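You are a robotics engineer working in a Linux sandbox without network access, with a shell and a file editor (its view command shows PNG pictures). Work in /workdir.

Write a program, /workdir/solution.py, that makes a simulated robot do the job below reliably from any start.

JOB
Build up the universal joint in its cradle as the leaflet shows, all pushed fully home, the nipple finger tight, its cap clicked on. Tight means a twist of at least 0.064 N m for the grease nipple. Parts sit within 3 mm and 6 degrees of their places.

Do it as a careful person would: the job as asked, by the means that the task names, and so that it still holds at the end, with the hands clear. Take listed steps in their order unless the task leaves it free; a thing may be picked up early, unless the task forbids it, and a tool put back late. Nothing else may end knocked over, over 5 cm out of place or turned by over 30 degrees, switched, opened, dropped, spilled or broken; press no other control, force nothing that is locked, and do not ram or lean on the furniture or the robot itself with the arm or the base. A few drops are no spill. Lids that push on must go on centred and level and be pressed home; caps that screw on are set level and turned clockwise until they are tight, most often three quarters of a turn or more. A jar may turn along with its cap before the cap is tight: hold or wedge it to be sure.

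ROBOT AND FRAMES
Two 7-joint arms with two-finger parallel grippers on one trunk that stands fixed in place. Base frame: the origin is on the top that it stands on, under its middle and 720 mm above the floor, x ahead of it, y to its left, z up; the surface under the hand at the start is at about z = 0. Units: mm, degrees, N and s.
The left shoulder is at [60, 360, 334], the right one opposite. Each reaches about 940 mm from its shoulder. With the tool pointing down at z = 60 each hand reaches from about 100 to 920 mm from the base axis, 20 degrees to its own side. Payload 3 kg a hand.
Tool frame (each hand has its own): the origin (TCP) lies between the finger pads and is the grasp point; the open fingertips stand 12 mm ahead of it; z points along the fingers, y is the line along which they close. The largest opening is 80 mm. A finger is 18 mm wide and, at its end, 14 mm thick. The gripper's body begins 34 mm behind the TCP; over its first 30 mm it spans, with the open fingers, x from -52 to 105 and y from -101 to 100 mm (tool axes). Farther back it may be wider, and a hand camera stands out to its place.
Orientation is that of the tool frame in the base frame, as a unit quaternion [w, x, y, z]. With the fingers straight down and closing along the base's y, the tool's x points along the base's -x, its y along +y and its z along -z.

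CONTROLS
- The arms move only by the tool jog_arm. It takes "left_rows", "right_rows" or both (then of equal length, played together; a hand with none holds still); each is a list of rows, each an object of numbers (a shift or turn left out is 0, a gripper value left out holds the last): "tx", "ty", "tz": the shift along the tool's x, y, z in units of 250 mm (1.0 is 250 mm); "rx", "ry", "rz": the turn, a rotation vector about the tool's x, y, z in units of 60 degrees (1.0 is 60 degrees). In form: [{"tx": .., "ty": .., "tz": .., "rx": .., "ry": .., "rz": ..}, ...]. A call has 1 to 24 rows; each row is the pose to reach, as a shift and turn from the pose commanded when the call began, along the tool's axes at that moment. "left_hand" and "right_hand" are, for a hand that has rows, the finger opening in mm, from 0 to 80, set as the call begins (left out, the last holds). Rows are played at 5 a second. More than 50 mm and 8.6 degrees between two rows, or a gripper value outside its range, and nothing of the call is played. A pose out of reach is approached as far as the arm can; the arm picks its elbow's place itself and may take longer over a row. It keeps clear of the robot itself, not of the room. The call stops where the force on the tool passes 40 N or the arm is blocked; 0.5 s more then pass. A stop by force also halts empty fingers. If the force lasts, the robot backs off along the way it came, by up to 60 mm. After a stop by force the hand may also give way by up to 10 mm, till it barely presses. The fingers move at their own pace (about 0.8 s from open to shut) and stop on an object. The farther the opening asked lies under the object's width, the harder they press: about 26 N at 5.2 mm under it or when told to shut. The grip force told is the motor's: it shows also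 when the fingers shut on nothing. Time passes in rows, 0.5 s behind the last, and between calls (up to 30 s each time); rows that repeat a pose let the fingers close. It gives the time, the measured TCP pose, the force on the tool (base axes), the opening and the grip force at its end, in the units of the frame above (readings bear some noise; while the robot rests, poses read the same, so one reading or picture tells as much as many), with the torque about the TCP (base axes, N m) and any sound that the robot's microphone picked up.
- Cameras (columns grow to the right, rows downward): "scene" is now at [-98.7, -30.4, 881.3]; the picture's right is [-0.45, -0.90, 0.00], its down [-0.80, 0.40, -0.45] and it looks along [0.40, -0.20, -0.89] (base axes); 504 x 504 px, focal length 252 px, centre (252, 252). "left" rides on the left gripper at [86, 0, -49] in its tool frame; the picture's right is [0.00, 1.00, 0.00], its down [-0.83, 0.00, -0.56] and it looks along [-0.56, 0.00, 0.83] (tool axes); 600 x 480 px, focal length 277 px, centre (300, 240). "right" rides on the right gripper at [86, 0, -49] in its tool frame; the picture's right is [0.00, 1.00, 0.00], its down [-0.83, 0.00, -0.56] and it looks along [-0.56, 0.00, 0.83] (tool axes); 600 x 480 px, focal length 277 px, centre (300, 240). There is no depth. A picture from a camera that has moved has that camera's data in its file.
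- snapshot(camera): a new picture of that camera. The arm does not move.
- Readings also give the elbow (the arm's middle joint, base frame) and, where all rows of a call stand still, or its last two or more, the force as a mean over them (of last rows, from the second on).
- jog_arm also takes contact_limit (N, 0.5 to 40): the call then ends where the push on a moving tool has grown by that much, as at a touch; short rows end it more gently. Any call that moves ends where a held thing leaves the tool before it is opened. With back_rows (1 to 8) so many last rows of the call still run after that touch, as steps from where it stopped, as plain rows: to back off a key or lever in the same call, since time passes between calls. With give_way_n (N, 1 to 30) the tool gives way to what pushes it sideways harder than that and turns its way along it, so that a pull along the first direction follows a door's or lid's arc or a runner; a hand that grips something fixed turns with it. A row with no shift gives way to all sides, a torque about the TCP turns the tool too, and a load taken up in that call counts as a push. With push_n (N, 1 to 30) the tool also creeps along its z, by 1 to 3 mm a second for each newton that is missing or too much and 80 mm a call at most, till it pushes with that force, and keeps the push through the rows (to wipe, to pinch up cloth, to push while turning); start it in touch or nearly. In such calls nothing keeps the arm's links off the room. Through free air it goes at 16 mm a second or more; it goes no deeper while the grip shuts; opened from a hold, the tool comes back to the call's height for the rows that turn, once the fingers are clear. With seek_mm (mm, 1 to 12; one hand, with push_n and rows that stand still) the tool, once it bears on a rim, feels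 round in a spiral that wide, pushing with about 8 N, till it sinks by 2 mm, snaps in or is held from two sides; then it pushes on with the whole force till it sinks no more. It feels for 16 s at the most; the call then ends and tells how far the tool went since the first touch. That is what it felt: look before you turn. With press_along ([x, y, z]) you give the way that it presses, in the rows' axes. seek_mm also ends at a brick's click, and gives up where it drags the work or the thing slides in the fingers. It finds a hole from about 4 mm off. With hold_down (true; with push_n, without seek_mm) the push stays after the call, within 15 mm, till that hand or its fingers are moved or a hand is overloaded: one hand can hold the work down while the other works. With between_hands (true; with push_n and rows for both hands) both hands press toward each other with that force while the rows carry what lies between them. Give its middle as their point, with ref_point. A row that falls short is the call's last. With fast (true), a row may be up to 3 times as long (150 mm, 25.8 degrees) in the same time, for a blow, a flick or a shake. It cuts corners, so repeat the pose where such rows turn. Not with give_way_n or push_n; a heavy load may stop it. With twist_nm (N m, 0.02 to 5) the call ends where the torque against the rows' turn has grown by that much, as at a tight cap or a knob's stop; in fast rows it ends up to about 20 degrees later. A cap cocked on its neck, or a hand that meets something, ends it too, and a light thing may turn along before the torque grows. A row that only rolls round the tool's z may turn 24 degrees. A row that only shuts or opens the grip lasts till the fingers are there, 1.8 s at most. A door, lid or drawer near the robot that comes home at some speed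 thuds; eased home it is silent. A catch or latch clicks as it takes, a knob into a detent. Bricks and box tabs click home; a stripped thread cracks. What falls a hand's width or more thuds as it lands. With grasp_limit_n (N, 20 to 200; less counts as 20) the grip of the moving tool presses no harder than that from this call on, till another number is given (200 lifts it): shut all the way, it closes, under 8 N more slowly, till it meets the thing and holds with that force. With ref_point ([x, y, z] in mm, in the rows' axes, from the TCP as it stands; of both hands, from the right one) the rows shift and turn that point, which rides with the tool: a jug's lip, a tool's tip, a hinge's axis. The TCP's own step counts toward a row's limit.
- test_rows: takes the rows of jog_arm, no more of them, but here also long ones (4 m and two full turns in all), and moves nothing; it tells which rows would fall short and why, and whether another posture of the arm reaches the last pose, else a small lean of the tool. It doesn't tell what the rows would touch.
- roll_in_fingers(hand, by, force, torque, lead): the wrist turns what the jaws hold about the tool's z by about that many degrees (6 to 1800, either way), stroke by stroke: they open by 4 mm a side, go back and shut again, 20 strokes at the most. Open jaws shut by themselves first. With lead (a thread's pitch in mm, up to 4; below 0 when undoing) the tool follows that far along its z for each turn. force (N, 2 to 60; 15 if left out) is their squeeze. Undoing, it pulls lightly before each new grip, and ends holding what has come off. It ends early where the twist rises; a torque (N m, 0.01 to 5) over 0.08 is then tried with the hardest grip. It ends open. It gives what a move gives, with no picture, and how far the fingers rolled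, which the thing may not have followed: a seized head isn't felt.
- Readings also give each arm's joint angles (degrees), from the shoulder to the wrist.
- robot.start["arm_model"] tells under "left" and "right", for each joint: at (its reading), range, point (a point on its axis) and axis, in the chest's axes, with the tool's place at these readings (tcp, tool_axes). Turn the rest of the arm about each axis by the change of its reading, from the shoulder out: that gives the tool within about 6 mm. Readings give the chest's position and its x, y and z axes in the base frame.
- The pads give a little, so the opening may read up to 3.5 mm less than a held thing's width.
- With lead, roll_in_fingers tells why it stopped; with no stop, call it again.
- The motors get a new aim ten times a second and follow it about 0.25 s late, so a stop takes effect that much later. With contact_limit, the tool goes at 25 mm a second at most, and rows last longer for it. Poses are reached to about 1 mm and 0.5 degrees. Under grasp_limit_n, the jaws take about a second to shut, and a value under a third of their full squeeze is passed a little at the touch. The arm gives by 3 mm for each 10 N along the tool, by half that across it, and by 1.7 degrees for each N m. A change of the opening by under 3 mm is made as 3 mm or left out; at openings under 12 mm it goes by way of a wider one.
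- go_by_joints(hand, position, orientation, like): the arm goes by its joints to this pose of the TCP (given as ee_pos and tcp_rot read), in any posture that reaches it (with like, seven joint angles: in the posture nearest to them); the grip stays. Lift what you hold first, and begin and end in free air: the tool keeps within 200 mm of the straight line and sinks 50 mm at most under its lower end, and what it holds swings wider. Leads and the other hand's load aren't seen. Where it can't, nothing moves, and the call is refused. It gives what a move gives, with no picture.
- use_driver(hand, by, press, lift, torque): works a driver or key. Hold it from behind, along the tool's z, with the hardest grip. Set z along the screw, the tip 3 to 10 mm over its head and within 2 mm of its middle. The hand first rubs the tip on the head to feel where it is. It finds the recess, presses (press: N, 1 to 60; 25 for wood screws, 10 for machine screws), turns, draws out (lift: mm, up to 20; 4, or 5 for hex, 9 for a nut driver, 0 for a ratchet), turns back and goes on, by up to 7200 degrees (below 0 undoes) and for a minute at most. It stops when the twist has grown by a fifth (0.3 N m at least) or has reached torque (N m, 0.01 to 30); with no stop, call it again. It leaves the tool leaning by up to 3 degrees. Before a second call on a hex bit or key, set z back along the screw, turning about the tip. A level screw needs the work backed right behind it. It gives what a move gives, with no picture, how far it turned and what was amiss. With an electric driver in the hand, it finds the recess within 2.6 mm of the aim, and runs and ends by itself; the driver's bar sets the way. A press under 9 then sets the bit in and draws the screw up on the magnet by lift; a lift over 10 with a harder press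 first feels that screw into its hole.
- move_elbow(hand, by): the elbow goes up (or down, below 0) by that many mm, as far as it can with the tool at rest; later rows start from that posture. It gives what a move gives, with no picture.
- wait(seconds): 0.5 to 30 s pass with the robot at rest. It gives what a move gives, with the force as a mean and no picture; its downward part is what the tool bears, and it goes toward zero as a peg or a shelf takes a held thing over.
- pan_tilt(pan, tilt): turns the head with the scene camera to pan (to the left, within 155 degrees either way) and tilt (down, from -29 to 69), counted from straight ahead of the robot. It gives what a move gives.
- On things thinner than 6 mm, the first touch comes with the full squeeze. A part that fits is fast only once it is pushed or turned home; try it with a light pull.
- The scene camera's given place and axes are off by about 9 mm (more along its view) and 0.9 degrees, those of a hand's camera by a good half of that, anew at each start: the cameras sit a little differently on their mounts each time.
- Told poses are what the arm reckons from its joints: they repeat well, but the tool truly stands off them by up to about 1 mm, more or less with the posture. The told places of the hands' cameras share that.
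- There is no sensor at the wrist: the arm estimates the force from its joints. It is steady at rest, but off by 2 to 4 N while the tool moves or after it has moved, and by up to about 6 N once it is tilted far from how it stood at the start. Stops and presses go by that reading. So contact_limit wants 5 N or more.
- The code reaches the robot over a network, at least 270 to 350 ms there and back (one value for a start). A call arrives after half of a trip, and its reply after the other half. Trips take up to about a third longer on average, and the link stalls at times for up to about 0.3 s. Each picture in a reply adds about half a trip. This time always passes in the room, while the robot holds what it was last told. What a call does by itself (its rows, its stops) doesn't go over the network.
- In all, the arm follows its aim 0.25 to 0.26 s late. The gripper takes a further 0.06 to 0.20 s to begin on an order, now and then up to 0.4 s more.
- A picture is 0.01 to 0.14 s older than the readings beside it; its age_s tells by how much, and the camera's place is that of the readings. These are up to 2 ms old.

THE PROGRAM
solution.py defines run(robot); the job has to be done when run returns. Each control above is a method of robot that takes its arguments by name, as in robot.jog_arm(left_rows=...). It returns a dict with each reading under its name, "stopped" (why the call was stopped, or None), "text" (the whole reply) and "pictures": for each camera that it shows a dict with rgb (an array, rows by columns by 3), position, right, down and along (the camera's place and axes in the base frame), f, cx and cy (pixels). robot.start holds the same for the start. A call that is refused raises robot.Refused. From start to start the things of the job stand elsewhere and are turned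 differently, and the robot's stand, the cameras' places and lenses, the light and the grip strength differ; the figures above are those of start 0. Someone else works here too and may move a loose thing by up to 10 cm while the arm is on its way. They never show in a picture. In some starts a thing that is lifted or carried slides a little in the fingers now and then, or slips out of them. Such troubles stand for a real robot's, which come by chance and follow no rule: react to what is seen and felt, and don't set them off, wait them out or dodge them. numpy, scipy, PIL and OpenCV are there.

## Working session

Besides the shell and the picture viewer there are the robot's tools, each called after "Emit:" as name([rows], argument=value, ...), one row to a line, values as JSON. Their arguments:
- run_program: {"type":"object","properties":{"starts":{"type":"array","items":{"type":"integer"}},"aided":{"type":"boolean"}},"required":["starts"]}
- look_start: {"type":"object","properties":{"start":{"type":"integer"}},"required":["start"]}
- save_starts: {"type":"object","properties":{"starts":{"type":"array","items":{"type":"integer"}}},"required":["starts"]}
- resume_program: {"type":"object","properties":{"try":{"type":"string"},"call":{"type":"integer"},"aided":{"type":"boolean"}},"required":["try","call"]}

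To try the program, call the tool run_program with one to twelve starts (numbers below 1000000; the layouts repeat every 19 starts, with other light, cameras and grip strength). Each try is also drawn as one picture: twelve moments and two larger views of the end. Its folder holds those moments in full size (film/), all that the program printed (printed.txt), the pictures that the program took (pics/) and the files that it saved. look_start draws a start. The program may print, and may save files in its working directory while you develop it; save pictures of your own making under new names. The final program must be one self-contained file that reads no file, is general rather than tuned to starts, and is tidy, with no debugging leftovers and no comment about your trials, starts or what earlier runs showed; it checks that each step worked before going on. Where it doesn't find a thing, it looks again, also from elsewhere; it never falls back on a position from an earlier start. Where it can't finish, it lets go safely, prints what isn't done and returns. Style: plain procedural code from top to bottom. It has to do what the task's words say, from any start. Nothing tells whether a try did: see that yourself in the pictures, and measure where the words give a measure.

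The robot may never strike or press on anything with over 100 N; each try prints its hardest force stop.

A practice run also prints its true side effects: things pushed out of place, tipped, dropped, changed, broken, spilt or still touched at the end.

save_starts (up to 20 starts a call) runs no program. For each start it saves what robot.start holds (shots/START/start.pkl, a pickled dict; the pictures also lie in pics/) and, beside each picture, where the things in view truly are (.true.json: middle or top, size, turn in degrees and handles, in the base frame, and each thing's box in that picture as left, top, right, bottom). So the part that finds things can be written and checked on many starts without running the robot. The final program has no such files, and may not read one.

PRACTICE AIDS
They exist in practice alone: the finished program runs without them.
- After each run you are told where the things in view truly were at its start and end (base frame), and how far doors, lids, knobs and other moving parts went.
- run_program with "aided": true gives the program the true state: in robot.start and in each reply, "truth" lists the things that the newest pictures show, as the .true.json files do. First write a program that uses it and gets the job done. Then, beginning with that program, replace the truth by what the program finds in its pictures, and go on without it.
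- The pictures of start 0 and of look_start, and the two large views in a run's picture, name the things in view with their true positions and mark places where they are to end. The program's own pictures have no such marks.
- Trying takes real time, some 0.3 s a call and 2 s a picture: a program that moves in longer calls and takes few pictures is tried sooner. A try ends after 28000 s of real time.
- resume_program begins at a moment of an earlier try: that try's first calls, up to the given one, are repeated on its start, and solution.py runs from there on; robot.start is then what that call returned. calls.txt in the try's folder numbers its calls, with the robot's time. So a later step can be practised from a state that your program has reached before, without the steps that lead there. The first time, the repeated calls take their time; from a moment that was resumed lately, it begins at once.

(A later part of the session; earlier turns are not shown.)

```bash
cd /workdir; cat src/10_geometry.py src/20_arm.py src/65_measuring.py src/67_searching.py
```

```text
"""Builds up the universal joint: dust rings, seals, needle cups, grease nipple, dust cap.

Lengths are in mm and angles in degrees. A pose is a pair (position, rotation matrix) in the base frame.
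"""
import itertools

import cv2
import numpy as np
from scipy.optimize import least_squares
from scipy.spatial.transform import Rotation

X, Y, Z = np.eye(3)
HANDS = ("left", "right")
STATE = {}


# ---------------------------------------------------------------- geometry

def unit(v):
    v = np.asarray(v, float)
    return v / np.maximum(np.linalg.norm(v, axis=-1, keepdims=True), 1e-9)


def length(v):
    return np.linalg.norm(v, axis=-1)


def turn(vector):
    """Rotation matrices of rotation vectors."""
    return Rotation.from_rotvec(np.asarray(vector, float), degrees=True).as_matrix()


def turn_vector(matrix):
    return Rotation.from_matrix(matrix).as_rotvec(degrees=True)


def about(axis, angles):
    """Rotation matrices about one of the coordinate axes."""
    return turn(np.multiply.outer(angles, axis))


def swing(a, b):
    """The smallest rotation that takes direction a to direction b."""
    normal = np.cross(unit(a), unit(b))
    return turn(unit(normal) * np.degrees(np.arctan2(length(normal), unit(a) @ unit(b))))


def angle_between(a, b):
    return np.degrees(np.arccos(np.clip(unit(a) @ unit(b), -1, 1)))


def compose(a, b):
    return a[0] + a[1] @ b[0], a[1] @ b[1]


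def inverse(a):
    return -a[1].T @ a[0], a[1].T


def shifted(pose, by):
    return pose[0] + by, pose[1]


def place(pose, points):
    return pose[0] + np.asarray(points, float) @ pose[1].T


def moved(cylinders, pose):
    return [(place(pose, centre), pose[1] @ axis, *sizes) for centre, axis, *sizes in cylinders]


def spun(pose, angle):
    """A pose turned about its own z."""
    return pose[0], pose[1] @ about(Z, angle)


# ---------------------------------------------------------------- the arms

# The left arm is reckoned as the mirror image of the right one.
MIRROR = {"left": np.diag([1.0, -1.0, 1.0]), "right": np.eye(3)}
DOWN = np.diag([-1.0, 1.0, -1.0])
UPPER_ARM = np.array([82.5, 0.0, 316.0])
FOREARM = np.array([-82.5, 0.0, 384.0])
WRIST_TO_TCP = np.array([88.0, 0.0, -207.0])
LIMITS = np.array([[-164, 164], [-99, 99], [-164, 164], [6, 174], [-164, 164], [-33, 179], [-209, 119]], float)
PARKED = {"left": np.array([-10, -20, 0, 125, 0, 75, -10.0]), "right": np.array([15, -45, 0, 110, 0, 115, 0.0])}
FINGERTIP = 12.0
PAD_HALF_WIDTH = 8.6

# Balls (x, y, z, radius) that fill the links, each in its own frame.
SHOULDER_BALLS = [(0, -65, 0, 60), (0, 0, 0, 60), (0, 65, 0, 60)]
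UPPER_BALLS = [(0, 0, 70, 58), (0, 0, 140, 58), (0, 0, 210, 58), (82, -55, 316, 58), (82, 55, 316, 58)]
FOREARM_BALLS = [(-82, 0, 100, 58), (-82, 0, 170, 56), (-82, 0, 240, 50)]
WRIST_BALLS = [(0, y, z, 48) for y in (-60, 60) for z in (-80, 0)]
FLANGE_BALLS = [(88, 0, z, 45) for z in (40, 0, -40, -80)]
HAND_BALLS = ([(x, y, -46, 12) for x in (-12, 12) for y in np.linspace(-90, 90, 19)]
              + [(0, y, -74, 29) for y in np.linspace(-75, 75, 7)]
              + [(92, 0, -72, 22), (55, 0, -80, 20), (-38, 0, -66, 20), (0, -62, -122, 26), (0, 62, -122, 26)])


def finger_balls(opening):
    pads = [(x, y, z, 3) for x in (-6, 0, 6) for y in (3, 11.4) for z in (9, 3, -3)]
    shanks = [(0, 13, -14, 10), (0, 17, -26, 11)]
    return np.array([(x, side * (y + opening / 2), z, r) for side in (-1, 1) for x, y, z, r in pads + shanks])


def link_frames(hand, joints):
    """Origins and axes of shoulder, upper arm, forearm, wrist, flange and tool for many postures."""
    q = np.atleast_2d(joints)
    shoulder = np.tile(STATE["shoulder"][hand] @ MIRROR[hand], (len(q), 1))
    r1 = about(Z, q[:, 0])
    r3 = r1 @ about(Y, q[:, 1]) @ about(Z, q[:, 2])
    r4 = r3 @ about(Y, q[:, 3])
    r5 = r4 @ about(Z, q[:, 4])
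    r6 = r5 @ about(Y, q[:, 5] - 180)
    elbow = shoulder + r3 @ UPPER_ARM
    wrist = elbow + r4 @ FOREARM
    frames = [(shoulder, r1), (shoulder, r3), (elbow, r4), (wrist, r5), (wrist, r6),
              (wrist + r6 @ WRIST_TO_TCP, r6 @ about(Z, -q[:, 6]) @ DOWN)]
    return [(p @ MIRROR[hand], MIRROR[hand] @ r @ MIRROR[hand]) for p, r in frames]


def tool_at(hand, joints):
    position, axes = link_frames(hand, joints)[-1]
    return position[0], axes[0]


def postures(hand, pose):
    """The joint angles that reach a tool pose, sampled along the last joint."""
    mirror = MIRROR[hand]
    q7 = np.arange(LIMITS[6, 0], LIMITS[6, 1], 2.5)
    r6 = mirror @ pose[1] @ mirror @ DOWN @ about(Z, q7)
    wrist = mirror @ (pose[0] - STATE["shoulder"][hand]) - r6 @ WRIST_TO_TCP
    upper, fore = length(UPPER_ARM), length(FOREARM)
    cosine = (upper ** 2 + fore ** 2 - length(wrist) ** 2) / (2 * upper * fore)
    q4 = 180 - np.degrees(np.arccos(np.clip(cosine, -1, 1))) + angle_between(UPPER_ARM, FOREARM)
    from_forearm = about(Y, -q4) @ UPPER_ARM + FOREARM
    from_flange = np.einsum("nji,nj->ni", r6, wrist)
    sine = from_flange[:, 1] / from_forearm[:, 0]
    possible = (abs(cosine) < 1) & (abs(sine) < 1)
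    roll = np.degrees(np.arcsin(np.clip(sine, -1, 1)))
    found = []
    for q5 in (-roll, roll % 360 - 180):
        from_wrist = np.einsum("nji,nj->ni", about(Z, q5), from_forearm)
        bend = np.degrees(np.arctan2(from_wrist[:, 0], from_wrist[:, 2])
                          - np.arctan2(from_flange[:, 0], from_flange[:, 2]))
        r3 = r6 @ about(Y, -bend) @ about(Z, -q5) @ about(Y, -q4)
        for sign in (1, -1):
            shoulder = np.degrees([np.arctan2(sign * r3[:, 1, 2], sign * r3[:, 0, 2]),
                                   sign * np.arccos(np.clip(r3[:, 2, 2], -1, 1)),
                                   np.arctan2(sign * r3[:, 2, 1], -sign * r3[:, 2, 0])])
            found.append(np.c_[shoulder.T, q4, q5, bend % 360 - 180, q7][possible])
    found = np.vstack(found)
    return found[joint_room(found) > 2]


def joint_room(joints):
    """Degrees left to the nearest joint limit or to the stretched elbow."""
    room = np.minimum(joints - LIMITS[:, 0], LIMITS[:, 1] - joints).min(axis=-1)
    return np.minimum(room, joints[..., 3] - 38)


def balls_of(frames, groups):
    """Centres (postures, balls, 3) and radii of groups of balls that ride on these frames."""
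    groups = [np.array(group, float) for group in groups]
    centres = [p[:, None] + group[:, :3] @ r.transpose(0, 2, 1) for (p, r), group in zip(frames, groups)]
    return np.concatenate(centres, axis=1), np.concatenate([group[:, 3] for group in groups])


def ball_gap(a, b):
    """The smallest gap between two sets of balls, for each posture."""
    p, q = a[0].astype(np.float32), b[0].astype(np.float32)
    square = (p * p).sum(-1)[:, :, None] + (q * q).sum(-1)[:, None] - 2 * p @ q.transpose(0, 2, 1)
    return (np.sqrt(abs(square)) - np.add.outer(a[1], b[1], dtype=np.float32)).min(axis=(1, 2))


def cylinder_gap(balls, cylinders):
    """The smallest gap between balls and cylinders (centre, axis, half length, radius), for each posture."""
    centre, axis, half, radius = (np.array(column, float) for column in zip(*cylinders))
    along = balls[0] @ axis.T - (centre * axis).sum(1)
    square = (balls[0] ** 2).sum(-1)[..., None] - 2 * balls[0] @ centre.T + (centre ** 2).sum(1)
    axial, radial = abs(along) - half, np.sqrt(np.maximum(square - along ** 2, 0)) - radius
    gap = np.hypot(np.maximum(axial, 0), np.maximum(radial, 0)) + np.minimum(np.maximum(axial, radial), 0)
    return (gap - balls[1][:, None]).min(axis=(1, 2))


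def robot_gap(hand, frames, other_joints):
    """How clear an arm is of itself, the bases, the mast and the other arm."""
    links = [SHOULDER_BALLS, UPPER_BALLS, FOREARM_BALLS, WRIST_BALLS, FLANGE_BALLS, HAND_BALLS[::3] + HAND_BALLS[-5:]]
    fixed = [((-60, 0, 450), Z, 450, 60)]
    for x, y, z in STATE["shoulder"].values():
        fixed += [((x, y, z - 100), Z, 100, 55), ((x, y, z - 260), Z, 74, 78)]
    outer = balls_of(frames[2:], links[2:])
    other = balls_of(link_frames(other_hand(hand), other_joints), links)
    return np.min([cylinder_gap(outer, fixed),
                   ball_gap(balls_of(frames[3:], links[3:]), balls_of(frames[:2], links[:2])),
                   ball_gap(balls_of(frames[1:], links[1:]), other)], axis=0)


def other_hand(hand):
    return HANDS[hand == "left"]


# ---------------------------------------------------------------- measuring close up

def measure_cross(view):
    """Corrects the pose of the cross, and of the kit with it. Tells whether the cross was seen."""
    tubes, cover, before = cross_model(), cross_cover(), STATE["cross"]
    level = np.r_[before[0][:2], STATE["kit"][0][2]], about(Z, turn_vector(before[1])[2])
    pose = search_pose([view], tubes, [level], grid((5, 5, 1), 1), cover)[0]
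    pose = fit_pose([view], tubes, pose, (3, 3, 0.5, 0.1, 0.1, 2), cover, (4, 2.5, 2, 1.5))
    share = support(view, moved(tubes, pose), cover)
    print(f'   cross v{view.get("n")}', pose[0].round(2), turn_vector(pose[1]).round(2), round(share, 2))  # DEV
    shown(view, moved(tubes, pose), cover)  # DEV
    if share > 0.4:
        STATE["kit"], STATE["cross"] = shifted(STATE["kit"], (pose[0] - before[0]) * [1, 1, 0]), pose
    return share > 0.4


def measure_kit(views):
    """Corrects how the board is turned, from the parts that wait in their holders."""
    waiting = moved(tubes_of(parts_on("kit")), inverse(STATE["kit"]))
    turned = [spun(STATE["kit"], yaw) for yaw in sorted(np.arange(-6, 6.1, 0.5), key=abs)]
    pose = search_pose(views[:1], waiting + CRADLE_TUBES, turned, grid((2, 2, 0), 1), reluctance=0.002)[0]
    STATE["kit"] = fit_pose(views, waiting + CRADLE_TUBES, pose, (1, 1, 0.01, 0.01, 0.01, 0.5), (), (2.5, 1.5))
    print('   kit', STATE["kit"][0].round(2), turn_vector(STATE["kit"][1]).round(2), [round(support(view, moved(waiting, STATE["kit"])), 2) for view in views if waiting])  # DEV
    shown(views[0], moved(waiting + CRADLE_TUBES, STATE["kit"]))  # DEV


def measure_resting(view, part):
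    """Corrects the pose of a part that waits to be picked up. Tells whether it is there, as far as can be seen."""
    tubes, before = PART_TUBES[part["kind"]], pose_of(part)
    cover = holder_tubes() + ([] if over_cross(before[0]) else known_tubes([part]))
    if len(outline(view, moved(tubes, before), cover)[0]) < 0.3 * len(outline(view, moved(tubes, before))[0]):
        return True
    view = deglared(view, part["kind"])
    pose = search_pose([view], tubes, [before], grid((10, 10, 0), 0.8), cover, reluctance=0.01, kind=part["kind"])[0]
    model = moved(tubes, (np.zeros(3), pose[1]))
    # The short ends of a seal that is seen edge-on count for little in the search, so they are sought farther off.
    reaches = (7, 5, 3.5) if part["kind"] == "seal" else (2.5, 1.5)
    centre, axes = fit_pose([view], model, (pose[0], np.eye(3)), (2, 2, 0.3, 1, 1, 2), cover, reaches)
    pose = centre, axes @ pose[1]
    print(f'   resting v{view.get("n")}', part["kind"], pose[0].round(2), (pose[0] - before[0]).round(2), pose[1][:, 2].round(2), end='')  # DEV
    seen = is_seen(view, part["kind"], pose, cover, 0.4)
    if seen:
        note_pose(part, "kit", pose)
    return seen


def holder_tubes():
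    return [(*cylinder, 0) for cylinder in holder_cylinders()]


def measure_held_ring(view, part):
    """A held ring is seen edge-on. Its far end stands out; its near end is only used once it is known to have slid."""
    centre, axes = part["pose"]
    model = moved(PART_TUBES[part["kind"]][:1], (np.zeros(3), axes))
    expected = compose(view["tool"], (centre, np.eye(3)))
    near_end = moved([((12, 0, -6), Y, 9, 13, 0)], view["tool"])
    shifts, shares = grid((8, 0, 9), 0.5), []
    for likely in (length(shifts) == 0, abs(shifts[:, 0]) < 1.2 + 0.35 * shifts[:, 2], length(shifts) < 9):
        pose = search_pose([view], model, [expected], shifts[likely] @ view["tool"][1].T, reluctance=0.01)[0]
        pose = fit_pose([view], model, pose, (0.5, 0.01, 0.5, 0.01, 0.01, 0.01), near_end, (2.5, 1.5))
        end = outline(view, moved(model, pose), near_end)[0]
        inside, outside = (tint(view, "warm", end + (pose[0] - end) * by) for by in (0.05, -0.05))
        shares.append(support(view, moved(model, pose), near_end))
        print(f'   held v{view.get("n")}', part["kind"], likely.sum(), compose(inverse(expected), pose)[0].round(2), round(shares[-1], 2), np.round([inside.mean(), outside.mean()], 2))  # DEV
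        if shares[-1] > 0.6 and np.median(inside - outside) > 0.04:
            shown(view, moved(model, pose))  # DEV
            part["pose"] = place(inverse(view["tool"]), pose[0]), axes
            return True
    return shares[0] > 0.35


def measure_held(view, part, cover=()):
    """Corrects the pose of a part in the fingers, where it may have slid or swung. Tells whether it was seen."""
    if is_pinch(inverse(part["pose"])):
        return measure_held_ring(view, part)
    centre, axes = part["pose"]
    model = moved(PART_TUBES[part["kind"]], (np.zeros(3), axes))
    expected = compose(view["tool"], (centre, np.eye(3)))
    tilted = [(expected[0], expected[1] @ about(Y, tilt)) for tilt in sorted(range(-20, 21, 5), key=abs)]
    pose = search_pose([view], model, tilted, grid((8, 0, 8), 0.7) @ view["tool"][1].T, cover, reluctance=0.02)[0]
    slid = length(pose[0] - expected[0]) > 2.5 or length(turn_vector(pose[1] @ expected[1].T)) > 6
    spread = (1.5, 0.2, 1.5, 0.5, 3, 0.5) if slid else (1.5, 0.2, 0.5, 0.5, 1, 0.5)
    pose = fit_pose([view], model, pose, spread, cover, (2.5, 1.5), pose if slid else expected)
    share = support(view, moved(model, pose), cover)
    print(f'   held v{view.get("n")}', part["kind"], compose(inverse(expected), pose)[0].round(2), turn_vector(expected[1].T @ pose[1]).round(1), 'SLID' if slid else '', round(share, 2))  # DEV
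    shown(view, moved(model, pose), cover)  # DEV
    if share > 0.35:
        part["pose"] = compose(inverse(view["tool"]), (pose[0], pose[1] @ axes))
    return share > 0.35


def seat(axis, distance):
    """The pose of a part that sits this far out along an axis of the cross."""
    return compose(STATE["cross"], (axis * distance, upright(axis)))


def distance_out(pose, axis):
    return place(inverse(STATE["cross"]), pose[0]) @ axis


def shows_bare_nipple(view, cap_pose):
    """Whether the nipple, which is much like the cap in colour and size, matches a picture better than the cap."""
    tubes, cover = PART_TUBES["nipple"], moved(CROSS_TUBES + CROSS_BODY, STATE["cross"])
    pose = fit_pose([view], tubes, seat(Z, HOME["nipple"]), (0.3, 0.3, 1, 1, 1, 0.1), cover, (2.5, 1.5))
    return support(view, moved(tubes, pose), cover) > support(view, moved(PART_TUBES["cap"], cap_pose), cover)


def measure_seated(view, part, low, high, doubt=0.0):
    """Corrects how far out on its seat a part sits, between these bounds. Tells whether it was seen there."""
    kind, tubes, axis = part["kind"], PART_TUBES[part["kind"]], part["seat"]
    cover = moved(CROSS_TUBES + CROSS_BODY, STATE["cross"]) + tubes_of(others(parts_on("cross"), [part]))
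    middle = seat(axis, (low + high) / 2)
    pose = search_pose([view], tubes, [middle], grid((0, 0, (high - low) / 2), 0.5) @ middle[1].T, cover, kind=kind)[0]
    pose = fit_pose([view], tubes, pose, (0.2, 0.2, 2, 1, 1, 0.1), cover, (2.5, 1.5))
    print(f'   seated v{view.get("n")}', part["kind"], axis, round(distance_out(pose, axis), 2), 'tilt', round(angle_between(pose[1][:, 2], middle[1][:, 2]), 1), end='')  # DEV
    seen = (is_seen(view, kind, pose, cover, doubt + (0.15 if kind in COLOURFUL else 0.62))
            and not (kind == "cap" and shows_bare_nipple(view, pose)))
    if seen:
        note_pose(part, "cross", seat(axis, distance_out(pose, axis)))
    return seen

# ---------------------------------------------------------------- searching for loose parts

# The angles from the upright at which the axis of a loose part may stand; rings may lean on something.
PITCHES = {"dust ring": range(0, 91, 15), "seal": range(0, 91, 15), "cup": (0, 20, 70, 90, 110, 160, 180),
           "nipple": (0, 45, 75, 90, 105, 135), "cap": (0, 90, 180)}
MOUTH = {"cup": 14.3, "cap": 3.5}


def spot(view, kind, margin):
    """Where a picture may show a loose part, on the board or within a margin of it, as (score, pose)."""
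    bare = wiped(view, kind, known_tubes())
    tiles = on_ground(place(STATE["kit"], grid((420, 480, 0), 30) + X * 20))
    visible = in_sight(bare, project(bare, tiles[:, None] + circle(30, 8) + Z * 15)).all(axis=1)
    tiles = tiles[visible & (off_board(tiles) <= margin) & (clutter_height(tiles, 0, 0) == 0) & ~over_cross(tiles)]
    if kind in COLOURFUL and len(tiles):
        tints = np.sort(tint(bare, COLOUR[kind], tiles[:, None] + grid((15, 15, 0), 2.5) + Z * 8))
        tiles = tiles[np.argsort(np.maximum(np.median(tints, axis=1), np.median(tints)) - tints[:, -8])[:10]]
    pitches, found = [pitch for pitch in PITCHES[kind] if pitch % 30 == 0], []
    for tile in tiles:
        poses = resting_poses(kind, tile, pitches, 20)
        pose, score = search_pose([bare], PART_TUBES[kind], poses, grid((18, 18, 0), 2), kind=kind)
        found.append((score + colour_contrast(bare, kind, pose)[0] - (0.6 if kind in COLOURFUL else 0.4), pose))
    spot.last = sorted(found, key=lambda spotted: -spotted[0])  # DEV
    return found


def mouth_shows(view, kind, pose):
    """Over zero if the end of a cup or cap that faces the camera is open or closed as its pose has it, else under."""
    facing = unit(camera_of(view)[0] - pose[0]) @ pose[1][:, 2]
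    mouth = moved(rims((np.sign(facing) * HALF[kind], MOUTH[kind])), pose)
    return facing * (0.33 - support(view, mouth)) if len(outline(view, mouth, known_tubes())[0]) > 8 else 0


def settled(views, kind, pose, cover):
    """A rough pose of a loose part, made exact. One that is nearly at rest on the ground is taken to be so."""
    tubes, spread = PART_TUBES[kind], (3, 3, 3, 8, 8, 0.01)
    pose = fit_pose(views, tubes, pose, spread, cover, (4, 2.5, 2, 1.5))
    if kind in MOUTH and sum(mouth_shows(view, kind, pose) for view in views) < 0:
        pose = fit_pose(views, tubes, (pose[0], pose[1] @ about(X, 180)), spread, cover, (2, 1.5))
    rests = resting_poses(kind, on_ground(pose[0]), (0, 90, 180), 1)
    rest = min(rests, key=lambda rest: angle_between(rest[1][:, 2], pose[1][:, 2]))
    near = angle_between(rest[1][:, 2], pose[1][:, 2]) < 8 and -5 < pose[0][2] - rest[0][2] < 2.5
    return pose, rest if near else (pose[0], upright(pose[1][:, 2]))


def measure_loose(views, kind, guess):
    """How surely (up to 1) close pictures show a loose part near a point, and its pose."""
    tubes, known = PART_TUBES[kind], [] if over_cross(guess) else known_tubes()
    bare, views = [wiped(view, kind, known) for view in views], [deglared(view, kind) for view in views]
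    cover, sightings = known + holder_tubes(), []
    ground = on_ground(guess) + Z * 10 * (kind == "cap" and over_cross(guess))
    rough = [search_pose(bare, tubes, resting_poses(kind, ground, [pitch], 15),
                         grid((18, 18, 4), (3, 3, 4)) + Z * 4, blur=2.0, kind=kind) for pitch in PITCHES[kind]]
    for pose, _ in sorted(rough, key=lambda found: -found[1])[:3]:
        tilted = [(pose[0], pose[1] @ turn(tilt)) for tilt in grid((10, 10, 0), 5)]
        pose, rest = settled(views, kind, search_pose(bare, tubes, tilted, grid((3, 3, 4), 1), kind=kind)[0], cover)
        shares = [support(view, moved(tubes, pose), cover) for view in views]
        colours = [colour_contrast(view, kind, pose, cover)[0] if kind in COLOURFUL else min(shares) for view in views]
        sightings.append(((np.mean(shares) + np.median(colours)) / 2, rest, shares, colours))  # DEV
        continue  # DEV
        sightings.append(((np.mean(shares) + np.median(colours)) / 2, rest))
    q, pose, shares, colours = max(sightings, key=lambda sighting: sighting[0])  # DEV
    print('   loose', kind, round(q, 2), [round(float(s[0]), 2) for s in sightings], pose[0].round(1), pose[1][:, 2].round(2), np.round(shares, 2), np.round(colours, 2))  # DEV
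    for view in views: shown(view, moved(tubes, pose), cover)  # DEV
    return q, pose  # DEV
    return max(sightings, key=lambda sighting: sighting[0])


def find_cross_again(robot, hands):
    """Looks for the cross from higher up, in case the kit has been moved. Gives the picture, or None."""
    before = STATE["cross"]
    for view in look_from_above(robot, hands, [(before[0], 300)]):
        search_cross(view, 120)
        STATE["cross"] = fit_pose([view], cross_model(), STATE["cross"], (5, 5, 0.3, 0.1, 0.1, 4), cross_cover())
        if support(view, moved(cross_model(), STATE["cross"]), cross_cover()) > 0.4:
            STATE["kit"] = compose(STATE["cross"], compose(inverse(before), STATE["kit"]))
            measure_kit([view])
            return view
        STATE["cross"] = before
    return None


def examine(robot, kind, guess):
    """Looks closely, from three sides, at something that may be a lost part. Tells how surely it is, and its pose."""
    outward = unit((guess - STATE["cross"][0]) * [1, 1, 0] + X)
    targets = [(guess + outward * out + np.cross(Z, outward) * side, 190) for out, side in ((0, -70), (80, 0), (0, 70))]
    # On top of the cross, the hub looks much like a cup and the nipple much like the cap.
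    views = [] if over_cross(guess) and kind == "cup" else look_from_above(robot, HANDS, targets, [80] * 3)
    print('   examined', guess.round(), [view['n'] for view in views], None, near(robot.snapshot(camera=views[0]['camera']), guess, 40) if views and 'truth' in robot.start else '')  # DEV
    quality, pose = measure_loose(views, kind, guess) if views else (0, None)
    if views and kind == "cap" and over_cross(pose[0]) and sum(shows_bare_nipple(view, pose) for view in views) > 1:
        return 0, None
    return quality, pose


def guesses_for(robot, part):
    """The points at which a lost part may lie: where it was last known, then on the board, then round it."""
    kind, guesses = part["kind"], [on_ground(pose_of(part)[0]) + Z * 10]
    yield guesses[0]
    board = [part["pose"][0][:2], (20, 0), (20, 170), (20, -170)]
    surroundings = itertools.product((-130, 170), (-200, 0, 200))
    for lookouts, margin in ((board, 20), (surroundings, 300)):
        spotted = [(0.5, seat(Z, CROSS_TOP))]
        for x, y in lookouts:
            for view in look_from_above(robot, HANDS, [(place(STATE["kit"], (x, y, BOARD_TOP)), 290)], [80]):
                spotted += spot(view, kind, margin)
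                print(f'   spotted v{view["n"]}', [(round(float(score), 2), pose[0].round().tolist()) for score, pose in spotted[:0] + spot.last[:4]])  # DEV
        most = len(guesses) + 6
        for score, (guess, _) in sorted(spotted, key=lambda found: -found[0]):
            if score > 0.1 and len(guesses) < most and all(length(guess - earlier) > 14 for earlier in guesses):
                guesses.append(guess)
                yield guess


def search_part(robot, part):
    """Looks for a lost part, first on its seat if it was near that. Tells whether it was found."""
    find_cross_again(robot, HANDS)
    kind, best = part["kind"], (0, None)
    if part["seat"] is not None and length(pose_of(part)[0] - seat(part["seat"], ENGAGED[kind])[0]) < 40:
        for view in look_from_above(robot, HANDS, [(STATE["cross"][0], 190)], [80]):
            if measure_cross(view) and measure_seated(view, part, HOME[kind] - 1.5, ENGAGED[kind] + 5, 0.1):
                return True
    for guess in guesses_for(robot, part):
        found = examine(robot, kind, guess)
        if 0.45 < found[0] < (0.75 if length((found[1][0] - guess)[:2]) > 10 else 0.62):
            found = examine(robot, kind, found[1][0])
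        best = max(best, found, key=lambda sighting: sighting[0])
        if best[0] > 0.62:
            break
    if best[0] <= 0.56:
        return False
    centre, axes = best[1]
    # A ring looks the same from both sides, so it is taken to face the way that it last did.
    if kind in RINGS and axes[:, 2] @ pose_of(part)[1][:, 2] < 0:
        axes = axes @ about(X, 180)
    note_pose(part, "kit", (centre, axes))
    return True
```

```bash
cd /workdir; cat src/30_room.py src/40_motion.py src/dev_helpers.py
```

```text
# ---------------------------------------------------------------- the kit

# The kit's frame lies in the middle of the cross: z up, x the way that the closed ends of the cups face.
BOARD_TOP = -79.0
BOARD_THICKNESS = 15.0
BOARD_CORNERS = np.array([[-120.0, -264.0], [160.0, 256.0]])
JOURNALS = np.array([-X, Y, X, -Y])
JOURNAL_END = 64.0
JOURNAL_RADIUS = 11.0
CROSS_TOP = 17.0
TALLEST = 265.0
PINS = [((x, y, -5), Z, 13, 3) for x in (-19.5, 19.5) for y in (-19.5, 19.5)]
CROSS_CYLINDERS = ([((0, 0, -76), Z, 3, 42), ((0, 0, -45), Z, 28, 28), ((0, 0, 0), Z, CROSS_TOP, 22)] + PINS
                   + [((0, 0, 0), axis, half, radius) for axis in (X, Y) for half, radius in ((64, 11), (31, 15))])
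NIPPLE_CYLINDERS = [((0, 0, -5.25), Z, 7.75, 8.5), ((0, 0, 0), Z, 13, 4)]

# For each kind of part: its radius, half its length, its width across, and how far from the middle of the cross
# it sits when home.
RADIUS = {"dust ring": 18.0, "seal": 17.5, "cup": 19.0, "nipple": 8.5, "cap": 7.0}
HALF = {"dust ring": 2.5, "seal": 3.0, "cup": 13.5, "nipple": 13.0, "cap": 7.0}
WIDTH = {"dust ring": 36.0, "seal": 35.0, "cup": 38.0, "nipple": 15.0, "cap": 14.0}
HOME = {"dust ring": 33.5, "seal": 39.0, "cup": 55.5, "nipple": 23.0, "cap": 33.0}
RINGS = ("dust ring", "seal")
HOLDERS = {"dust ring": [(x, 149.0, -61.0) for x in (99.0, 41.0, -17.0, -75.0)],
           "seal": [(x, 229.0, -61.5) for x in (99.0, 41.0, -17.0, -75.0)],
           "cup": [(x, y, -60.0) for x in (20.0, -65.0) for y in (-229.0, -149.0)],
           "nipple": [(105.0, -150.0, -61.0)],
           "cap": []}
FREE_SPOTS = [(110.0, 60.0, BOARD_TOP), (110.0, -70.0, BOARD_TOP), (-70.0, 85.0, BOARD_TOP)]

# A part is a dict: its kind, what it is "on" (the kit, the cross, a hand, or None if it is lost), its pose there,
# the axes of the cross that are its goal and its seat for now, how often it would not go on, whether it is fast
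# (tight or clicked on), and whether it is home. A part's z is its own axis, which points away from the cross.


def upright(axis):
    """Axes with z along a direction and x as far up as can be."""
    side = unit(np.cross(axis, Z)) if abs(axis[2]) < 0.99 else unit(np.cross(axis, X))
    return np.column_stack([np.cross(side, axis), side, axis])


def holder_poses(kind):
    return [(np.array(centre), about(Z, 30) if kind == "nipple" else upright(X)) for centre in HOLDERS[kind]]


def list_parts():
    """All parts in the order of the leaflet. The cap has no holder, so it has yet to be found."""
    return [{"kind": kind, "on": "kit" if HOLDERS[kind] else None, "pose": pose, "goal": None, "seat": None,
             "misses": 0, "fast": False, "home": False}
            for kind in HOLDERS for pose in holder_poses(kind) or [(X * 20, np.eye(3))]]


def frame_of(name):
    return tool_pose(name) if name in HANDS else STATE[name or "kit"]


def pose_of(part):
    return compose(frame_of(part["on"]), part["pose"])


def note_pose(part, on, pose):
    part.update(on=on, pose=compose(inverse(frame_of(on)), pose))


def note_lost(part):
    """A lost part keeps the pose in which it was last known."""
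    note_pose(part, None, pose_of(part))
    part.update(home=False, fast=False)


def is_pinch(grip):
    """Whether the fingers close along the axis of the part."""
    return abs(grip[1][2, 1]) > 0.7


def width_in(kind, grip):
    return 2 * HALF[kind] if is_pinch(grip) else WIDTH[kind]


def parts_on(*names):
    return [part for part in STATE["parts"] if part["on"] in names]


def others(parts, without):
    return [part for part in parts if not any(part is gone for gone in without)]


def holder_cylinders():
    slots = [((x + side * 5, y, BOARD_TOP + 5.5), Y, 20, 4.5)
             for x, y, _ in HOLDERS["dust ring"] + HOLDERS["seal"] for side in (-1, 1)]
    frames = [wall for x, y, _ in HOLDERS["cup"] for side in (-1, 1)
              for wall in (((x, y + side * 18.5, BOARD_TOP + 5), X, 19.5, 2.5),
                           ((x + side * 17, y, BOARD_TOP + 6), Y, 20.5, 3))]
    stands = [((x, y, BOARD_TOP), Z, 13, 14) for x, y, _ in HOLDERS["nipple"]]
    return moved(slots + frames + stands, STATE["kit"])


def obstacles(without=()):
    """The cross, the holders and the parts, as cylinders."""
    things = moved(CROSS_CYLINDERS, STATE["cross"]) + holder_cylinders()
    for part in others(parts_on("kit", "cross"), without):
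        shape = [((0, 0, 0), Z, HALF[part["kind"]], RADIUS[part["kind"]])]
        things += moved(NIPPLE_CYLINDERS if part["kind"] == "nipple" else shape, pose_of(part))
    return things


def off_board(points):
    """How far points lie beside the board."""
    flat = place(inverse(STATE["kit"]), points)[..., :2]
    return length(flat - np.clip(flat, *BOARD_CORNERS))


def over_cross(points):
    return length((points - STATE["cross"][0])[..., :2]) < 35


def on_ground(points):
    """The points under these on the board, on the table or on top of the cross."""
    level = np.where(over_cross(points), CROSS_TOP, BOARD_TOP - BOARD_THICKNESS * (off_board(points) > 0))
    return points + np.multiply.outer(STATE["kit"][0][2] + level - points[..., 2], Z)


def resting_poses(kind, spot, pitches, step):
    """Poses in which a part touches the ground at a spot, with its axis pitched from the upright by these angles."""
    return [(spot + Z * (HALF[kind] * abs(axis[2]) + WIDTH[kind] / 2 * length(axis[:2])), upright(axis))
            for pitch in pitches
            for axis in about(Z, np.arange(0, 360, step if pitch % 180 else 360)) @ about(Y, pitch) @ Z]


def board_gap(balls):
    """The gap to the board and the table."""
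    above = balls[0][..., 2] - STATE["kit"][0][2] - BOARD_TOP
    gaps = np.minimum(np.hypot(off_board(balls[0]), np.maximum(above, 0)), above + BOARD_THICKNESS)
    return (gaps - balls[1]).min(axis=1)


def clutter_height(points, radii, near):
    """How tall the things may be that stand round the board: the farther off, the taller.

    Near the board they are taken to be this tall at most, but beyond the row of seals the bench goes on.
    """
    x, y = np.moveaxis(place(inverse(STATE["kit"]), points)[..., :2], -1, 0)
    beyond, off = y > BOARD_CORNERS[1, 1], off_board(points)
    height = np.clip(1.3 * (off + beyond * radii / 2 - 25), 0, np.maximum(near, beyond * 85))
    return np.maximum(height, np.minimum(2 * (off - 130), TALLEST) * (beyond | (x > 0)))


def ground_gap(balls, near=TALLEST):
    """The gap to the board and to whatever may stand round it."""
    above = balls[0][..., 2] - STATE["kit"][0][2] - BOARD_TOP
    return (above - balls[1] - clutter_height(*balls, near)).min(axis=1)


def tool_frames(poses):
    return [tuple(np.array(column) for column in zip(*poses))]


def grasp_gaps(poses, openings, things):
    """How clear of these things the hand is in each of these poses, and how clear its fingers are.

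    The first figure is below zero if anything would touch, the ground included.
    """
    frame = tool_frames(poses)
    body = balls_of(frame, [HAND_BALLS])
    fingers = balls_of(frame, [np.vstack([finger_balls(opening) for opening in openings])])
    body_gap, finger_gap = np.minimum(cylinder_gap(body, things), ground_gap(body, 15)), cylinder_gap(fingers, things)
    return np.where(np.minimum(finger_gap, board_gap(fingers)) < 0, -1, body_gap - 3), finger_gap


def stroke_gaps(stroke, openings, things):
    """How clear the hand and its fingers stay on their way through these poses."""
    if grasp_gaps(stroke[:2], openings, things)[0].min() < 0:
        return -1, -1
    poses = [pose for a, b in zip(stroke, stroke[1:]) for pose in line(a, b, 12)]
    return np.min(grasp_gaps(poses, openings, things), axis=1)


def travel_slack(hand, joints, things):
    """For many postures, how much more room of each sort there is than travelling needs."""
    frames = link_frames(hand, joints)
    load = [(*part["pose"][0], 22) for part in parts_on(hand)]
    tool = np.vstack([HAND_BALLS, finger_balls(reading(hand, "opening"))[::2]] + load)
    balls = balls_of(frames[3:], [WRIST_BALLS, FLANGE_BALLS, tool])
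    reach = 800 - length(frames[-1][0][:, :2] - STATE["kit"][0][:2] * 0.5)
    rooms = np.c_[cylinder_gap(balls, things), board_gap(balls), ground_gap(balls, 15), ground_gap(balls), reach]
    return np.c_[rooms - 30, robot_gap(hand, frames, reading(other_hand(hand), "joint angles")) - 40]



# ---------------------------------------------------------------- moving

def reading(hand, name):
    return np.array(STATE["readings"][f"{hand}_{name}"], float)


def tool_pose(hand):
    w, x, y, z = reading(hand, "tcp_rot")
    return reading(hand, "ee_pos"), Rotation.from_quat([x, y, z, w]).as_matrix()


def aimed_pose(hand):
    """The pose that the arm was last told to hold; rows count from there."""
    return STATE["aim"].get(hand) or tool_pose(hand)


def note_reply(hand, reply, aim=None):
    """Keeps the readings after a move, and tells whether it was played in full. Notices a part that has slipped out."""
    STATE["readings"] = reply
    STATE["heard"] += str(reply.get("heard", ""))
    played = aim is not None and not reply["stopped"] and not any("out of reach" in key for key in reply)
    STATE["aim"][hand] = aim if played else None
    for part in parts_on(hand):
        shut = reading(hand, "opening") < 0.4 * width_in(part["kind"], inverse(part["pose"]))
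        if shut or reading(hand, "grip_force") < 1 or "left the tool" in str(reply["stopped"]):
            print(f"The {part['kind']} has slipped out of the fingers.")
            note_lost(part)
    return played


def rows_to(hand, poses):
    rows = []
    for pose in poses:
        shift, axes = compose(inverse(aimed_pose(hand)), pose)
        values = np.r_[shift / 250, turn_vector(axes) / 60]
        rows.append(dict(zip(("tx", "ty", "tz", "rx", "ry", "rz"), values.tolist())))
    return rows


def line(start, end, step):
    spin = turn_vector(end[1] @ start[1].T)
    count = int(max(length(end[0] - start[0]) / step, length(spin) / 8)) + 1
    return [(start[0] + (end[0] - start[0]) * k, turn(spin * k) @ start[1]) for k in np.arange(1, count + 1) / count]


def jog(robot, hand, poses, opening=None, **options):
    """Plays poses as rows. Tells whether the last one was reached."""
    if opening is not None:
        options[f"{hand}_hand"] = float(opening)
    reply = robot.jog_arm(**{f"{hand}_rows": rows_to(hand, poses)}, **options)
    reached = note_reply(hand, reply, poses[-1])
    debug('jog', hand, reply, poses[-1])  # DEV
    return reached


def move(robot, hand, *legs, opening=None, **options):
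    """Moves the tool along straight legs (pose, mm per row). Tells whether it got to the end."""
    poses = [aimed_pose(hand)]
    for pose, step in legs:
        poses += line(poses[-1], pose, step)
    return all(jog(robot, hand, poses[k:k + 24], opening, **options) for k in range(1, len(poses), 24))


def settle(robot, hand, tolerance):
    """Makes up for what the tool stands off its aim. Tells whether it is near enough."""
    aim = aimed_pose(hand)
    for _ in range(2):
        if tolerance < length(tool_pose(hand)[0] - aim[0]) < 5:
            STATE["aim"][hand] = None
            move(robot, hand, (aim, 5))
    return length(tool_pose(hand)[0] - aim[0]) < tolerance + 1


def set_fingers(robot, hand, opening):
    jog(robot, hand, [aimed_pose(hand)] * 3, opening)
    return float(reading(hand, "opening"))


def go_by_joints(robot, hand, joints):
    position, axes = tool_at(hand, joints)
    x, y, z, w = Rotation.from_matrix(axes).as_quat().tolist()
    try:
        reply = robot.go_by_joints(hand=hand, position=position.tolist(), orientation=[w, x, y, z],
                                   like=joints.tolist())
    except robot.Refused as e:  # DEV
        print('   refused', joints.round(), e)  # DEV
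        return False  # DEV
    except robot.Refused:
        return False
    reached = note_reply(hand, reply, (position, axes))
    debug('goq', hand, reply, (position, axes), joints)  # DEV
    return reached and abs(reading(hand, "joint angles") - joints).max() < 25


def hops(hand, start, goal):
    """Splits a move of the joints into hops in which the tool keeps near a straight line."""
    path = link_frames(hand, np.linspace(start, goal, 9))[-1][0]
    if abs(goal - start).max() < 100 and length(path - np.linspace(path[0], path[-1], 9)).max() < 35:
        return [goal]
    return hops(hand, start, (start + goal) / 2) + hops(hand, (start + goal) / 2, goal)


def arches(hand, start, goal):
    """Simple paths between two postures, the lowest first."""
    yield [start, goal]
    for height, shares in itertools.product((20, 40, 70, 110), ([0.5], [0.2, 0.8])):
        path = []
        for joints in start + np.outer(shares, goal - start):
            found = postures(hand, shifted(tool_at(hand, joints), Z * height))
            path.append(found[length(found - joints).argmin()] if len(found) else joints)
        yield [start] + path + [goal]


def find_route(hand, start, goal, seed):
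    """Postures that lead from start to goal with room to spare, or None."""
    ends, things = np.array([start, goal]), obstacles()
    at_ends = travel_slack(hand, ends, things) - 2

    def free(a, b):
        joints = np.linspace(a, b, int(abs(b - a).max() / 2.5) + 2)
        needed = (at_ends + 0.3 * length(joints[:, None] - ends)[..., None]).min(axis=1)
        return (travel_slack(hand, joints, things) >= np.minimum(needed, 0)).all()

    def walk_back(node):
        return [node[0]] + (walk_back(node[1]) if node[1] else [])

    random = np.random.default_rng(seed)
    trees = [[(start, None)], [(goal, None)]]
    path = next((arch for arch in arches(hand, start, goal) if seed == 0 and all(map(free, arch, arch[1:]))), None)
    for count in range(1500):
        if path:
            break
        side = count % 2
        aim = start + (goal - start) * random.random() + random.normal(0, min(5 + count / 6, 60), 7)
        aim = np.clip(aim, LIMITS[:, 0] + 4, LIMITS[:, 1] - 4)
        near = min(trees[side], key=lambda node: length(node[0] - aim))
        new = near[0] + (aim - near[0]) * min(1, 60 / length(aim - near[0]))
        if free(near[0], new):
            trees[side].append((new, near))
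            across = min(trees[1 - side], key=lambda node: length(node[0] - new))
            if free(new, across[0]):
                path = (walk_back(trees[side][-1])[::-1] + walk_back(across))[::1 - 2 * side]
    if path is None:
        return None
    route, at = [], 0
    while at < len(path) - 1:
        ahead = next(k for k in range(len(path) - 1, at, -1) if k == at + 1 or free(path[at], path[k]))
        route += hops(hand, path[at], path[ahead])
        at = ahead
    return route


def travel(robot, hand, joints):
    """Takes an arm to a posture through free air. Tells whether it got there with what it held."""
    load = len(parts_on(hand))
    for seed in range(3):
        route = find_route(hand, reading(hand, "joint angles"), joints, seed)
        if route is None:
            return False
        for waypoint in route:
            before = reading(hand, "joint angles")
            reached = go_by_joints(robot, hand, waypoint)
            if len(parts_on(hand)) < load:
                return False
            if not reached:
                break
        else:
            return True
        if "force" in str(STATE["readings"]["stopped"]):
            go_by_joints(robot, hand, before)
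    return False


def park(robot, hand):
    return abs(reading(hand, "joint angles") - PARKED[hand]).max() < 10 or travel(robot, hand, PARKED[hand])


def backed(pose, by):
    return shifted(pose, -by * pose[1][:, 2])


# ---------------------------------------------------------------- choosing how to reach
# A stroke is a list of tool poses: the arm travels to the first by its joints and goes on by rows.
# An option is (merit, hand, stroke, posture to begin in); a merit is about 1 at best.

def ease(hand, joints, margin):
    """1 where a posture leaves plenty of room, 0 or less where it comes within a margin of the robot."""
    gap = robot_gap(hand, link_frames(hand, joints), PARKED[other_hand(hand)])
    return np.minimum(np.minimum((gap - margin) / 30, (joint_room(joints) - 3) / 15), 1)


def effort(a, b):
    """The merit that a move between two postures costs."""
    return abs(a - b).max() / 900


def ways_to_play(hand, stroke, margin):
    """Clearly different postures in which to begin a stroke, as (merit, posture), the best first."""
    chain = [postures(hand, stroke[0])[::2]]
    for pose in stroke[1:]:
        ahead = postures(hand, pose) if len(chain[0]) else []
        if not len(ahead):
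            return []
        steps = length(chain[-1][:, None] - ahead)
        chain = [joints[steps.min(axis=1) < 70] for joints in chain + [ahead[steps.argmin(axis=1)]]]
    if not len(chain[0]):
        return []
    first, least = chain[0], ease(hand, np.vstack(chain), margin).reshape(len(chain), -1).min(axis=0)
    merit = least - abs(first[:, [1, 2, 4]]).sum(axis=1) / 1000
    ways = []
    for k in np.argsort(-merit):
        if least[k] > 0 and len(ways) < 3 and all(length(first[k] - way[1]) > 60 for way in ways):
            ways.append((merit[k], first[k]))
    return ways


def repeats(stroke):
    """How often a stroke much like this one has been begun for the part in hand."""
    return sum(length(stroke[1][0] - tried[0]) < 15 and length(turn_vector(stroke[1][1] @ tried[1].T)) < 12
               for tried in STATE["tried"])


def ranked(hand, strokes, openings, without=(), margin=20):
    """The options that a hand has to play one of these strokes, the best first."""
    options, things = [], obstacles(without)
    gaps = [stroke_gaps(stroke, openings, things) for stroke in strokes]
    plenty = min(max([finger_gap for gap, finger_gap in gaps if gap > 0], default=0), 4)
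    for stroke, (gap, finger_gap) in zip(strokes, gaps):
        if gap > 0:
            cost = (max(0, 8 - gap) / 16 + max(0, plenty - finger_gap) / 10 + 0.3 * repeats(stroke)
                    + angle_between(stroke[0][1][:, 2], -Z) / 150)
            options += [(merit - cost, hand, stroke, posture) for merit, posture in ways_to_play(hand, stroke, margin)]
    return sorted(options, key=lambda option: -option[0])


def begin_best(robot, options):
    """Takes a hand to the start of the best stroke that the robot can play. Gives hand and stroke, or None twice."""
    def worth(option):
        merit, hand, stroke, posture = option
        aims = {**PARKED, hand: posture}
        return merit - sum(effort(reading(arm, "joint angles"), aims[arm]) for arm in HANDS)

    load = len(parts_on(*HANDS))
    for _ in range(5):
        if not options or len(parts_on(*HANDS)) < load:
            break
        merit, hand, stroke, posture = max(options, key=worth)
        print(f'   begin {hand} merit {merit:.2f} at', stroke[1][0].round(1), 'z', stroke[1][1][:, 2].round(2), 'x', stroke[1][1][:, 0].round(2))  # DEV
        STATE["tried"].append(stroke[1])
        if park(robot, other_hand(hand)) and travel(robot, hand, posture):
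            text = robot.test_rows(**{f"{hand}_rows": rows_to(hand, stroke)})["text"]
            if "short" not in text:
                return hand, stroke
            print('   stroke refused', posture.round(), text)  # DEV
        options = [option for option in options if option[1] != hand or length(option[3] - posture) > 25]
    return None, None
import pickle, time, builtins  # DEV
LOG=[None]  # DEV
def to_log():  # DEV
    LOG[0]=open('log.txt','a',buffering=1)  # DEV
def print(*a,**k):  # DEV
    if LOG[0]: builtins.print(*a,**k,file=LOG[0])  # DEV
    if not LOG[0] or str(a[0]).startswith(('The ','Not ','END','LOST','TEST')): builtins.print(*a,**k)  # DEV
STD=('stopped','text','t','chest position','chest axes','head pan, tilt','truth','pictures','taken','stops so far')  # DEV
VERBOSE=[1]  # DEV
def debug(tag,hand,r,aim=None,joints=None):  # DEV
    ex={k:v for k,v in r.items() if k not in STD and not k.startswith('left_') and not k.startswith('right_') and 'joints allow' not in k and not k.startswith('stopped in')}  # DEV
    e='' if aim is None else (tool_pose(hand)[0]-aim[0]).round(1).tolist()+[round(float(length(turn_vector(tool_pose(hand)[1]@aim[1].T))),1)]  # DEV
    if VERBOSE[0] or ex or r['stopped']:  # DEV
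        print('  ',tag,hand[0],r['t'],r[hand+'_ee_pos'],'e',e,'F',r[hand+'_wrist_force'],'op',r[hand+'_opening'],r[hand+'_grip_force'],'J',[round(v) for v in r[hand+'_joint angles']],'' if joints is None else int(abs(np.array(r[hand+'_joint angles'])-joints).max()),ex or '',(r['stopped'] or '')[:70])  # DEV
def snap(robot,h,name):  # DEV
    r=robot.snapshot(camera=h)  # DEV
    pickle.dump((r['pictures'][h],{k:v for k,v in STATE['readings'].items() if k!='pictures'},r.get('truth')),open(name+'.pkl','wb'))  # DEV
    return r  # DEV
def near(r,p,d=30):  # DEV
    return [(t['name'],t['centre'],t['yaw'],t['tilt']) for t in r.get('truth') or [] if np.linalg.norm(np.array(t['centre'])-p)<d]  # DEV
KEPT=[0]  # DEV
def keep(view):  # DEV
    KEPT[0]+=1; view['n']=KEPT[0]  # DEV
    v={k:x for k,x in view.items()}; v['image']=np.clip(view['image']+.5,0,255).astype(np.uint8)  # DEV
    st={k:x for k,x in STATE.items() if k!='readings'}; st['readings']={k:x for k,x in STATE['readings'].items() if k not in ('pictures','truth')}  # DEV
    pickle.dump((v,st),open(f'v{KEPT[0]:03d}.pkl','wb'))  # DEV
def shown(view,tubes,cover=()):  # DEV
    P=outline(view,tubes,cover)[0]  # DEV
    if view.get('n') and len(P):  # DEV
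        with open('marks.pkl','ab') as f: pickle.dump((view['n'],project(view,P)),f)  # DEV
CALLS=[0]  # DEV
class Counted:  # DEV
    def __init__(s,r): s.r=r; s.start=r.start; s.Refused=r.Refused  # DEV
    def __getattr__(s,n):  # DEV
        def f(**k):  # DEV
            CALLS[0]+=1; return getattr(s.r,n)(**k)  # DEV
        return f  # DEV
def dev_filter(due): return due  # DEV
def dev_skip(robot, part):  # DEV
    print('LOST', part["kind"], part["goal"], STATE["readings"]["t"])  # DEV
    for t in robot.snapshot(camera='scene').get('truth') or []:  # DEV
        if part["kind"].split()[-1] in t['name']: print('      ', t['name'], t['centre'], t.get('yaw'), t.get('tilt'))  # DEV
    part.update(home=True, on=None)  # DEV
    return True  # DEV
ROUNDS=[20, 4000]  # DEV
```

```bash
cd /workdir; grep -ah "seated v[0-9]* cup" runs/04[0-2]_*/log.txt runs/03[5-9]_*/log.txt | head -20; cat dev/t_neg.py; grep -n "def is_seen" -A14 src/*.py
```

```text
   seated v9 cup [-1. -0. -0.] 55.46 tilt 0.3      support 0.82 contrast 0.82
   seated v9 cup [1. 0. 0.] 55.87 tilt 0.3      support 0.87 contrast 0.87
   seated v9 cup [-0. -1. -0.] 55.48 tilt 0.4      support 0.84 contrast 0.84
   seated v9 cup [0. 1. 0.] 55.62 tilt 0.6      support 0.82 contrast 0.82
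   seated v10 cup [-1. -0. -0.] 55.91 tilt 0.6      support 0.86 contrast 0.86
   seated v10 cup [-0. -1. -0.] 55.61 tilt 0.2      support 0.86 contrast 0.86
   seated v10 cup [1. 0. 0.] 55.18 tilt 0.8      support 0.97 contrast 0.97
   seated v10 cup [0. 1. 0.] 55.36 tilt 0.3      support 0.85 contrast 0.85
   seated v62 cup [-1. -0. -0.] 54.74 tilt 1.0      support 0.93 contrast 0.93
   seated v66 cup [0. 1. 0.] 55.65 tilt 0.8      support 0.91 contrast 0.91
   seated v70 cup [1. 0. 0.] 56.14 tilt 0.5      support 0.90 contrast 0.90
   seated v74 cup [-0. -1. -0.] 55.99 tilt 1.1      support 0.82 contrast 0.82
   seated v75 cup [-1. -0. -0.] 55.29 tilt 1.5      support 0.87 contrast 0.87
   seated v75 cup [-0. -1. -0.] 55.73 tilt 0.3      support 0.82 contrast 0.82
   seated v75 cup [1. 0. 0.] 56.0 tilt 0.2      support 0.84 contrast 0.84
   seated v75 cup [0. 1. 0.] 55.68 tilt 0.5      support 0.85 contrast 0.85
   seated v83 cup [-1. -0. -0.] 55.53 tilt 0.4      support 0.85 contrast 0.85
   seated v83 cup [-0. -1. -0.] 55.58 tilt 1.6      support 0.91 contrast 0.91
   seated v83 cup [1. 0. 0.] 55.83 tilt 0.5      support 0.96 contrast 0.96
   seated v83 cup [0. 1. 0.] 55.74 tilt 0.7      support 0.89 contrast 0.89
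exec(open('/workdir/dev/dv.py').read())
import builtins,io,contextlib
E=pickle.load(open('/workdir/dev/ex.pkl','rb'))
want=[('035_start30',68),('031_start19',12),('035_start25',136),('035_start19',73),('033_start30',68),('035_start19',88),('033_start22',64),('033_start20',88),('033_start20',17),('035_start20',67)]
def shown(*a,**k): pass
ims=[]
for run,kind,guess,ns,_,truth in E:
    if (run.split('/')[-1],ns[0]) not in want: continue
    vs=[load(f'{run}/v{n:03d}.pkl') for n in ns]
    with contextlib.redirect_stdout(io.StringIO()) as o: q,pose=measure_loose(vs,kind,np.array(guess))
    builtins.print(run[-11:],kind,ns,round(q,2),guess,pose[0].round(1),truth)
    v=vs[len(vs)//2]; ims.append(draw(v,outline(v,moved(PART_TUBES[kind],pose))[0],size=200,text=f'{run[-11:].replace("_start",":")} {ns[0]} {q:.2f}'))
sheet(ims,5)
src/55_models.py:53:def is_seen(view, kind, pose, cover, least):
src/55_models.py-54-    """Whether a picture shows a part in this pose: by its outline, and by this much of its colour if it has one."""
src/55_models.py-55-    share = support(view, moved(PART_TUBES[kind], pose), cover)
src/55_models.py-56-    evidence = colour_contrast(view, kind, pose, cover)[0] if kind in COLOURFUL else share
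src/55_models.py-57-    print(f'      support {share:.2f} contrast {evidence:.2f}')  # DEV
src/55_models.py-58-    shown(view, moved(PART_TUBES[kind], pose), cover)  # DEV
src/55_models.py-59-    return share > 0.4 and evidence > least
src/55_models.py-60-
src/55_models.py-61-
src/55_models.py-62-def circle(radius, count):
src/55_models.py-63-    return about(Z, np.arange(count) * 360 / count) @ (X * radius)
src/55_models.py-64-
src/55_models.py-65-
src/55_models.py-66-def tubes_of(parts):
src/55_models.py-67-    return [piece for part in parts for piece in moved(PART_TUBES[part["kind"]], pose_of(part))]
```

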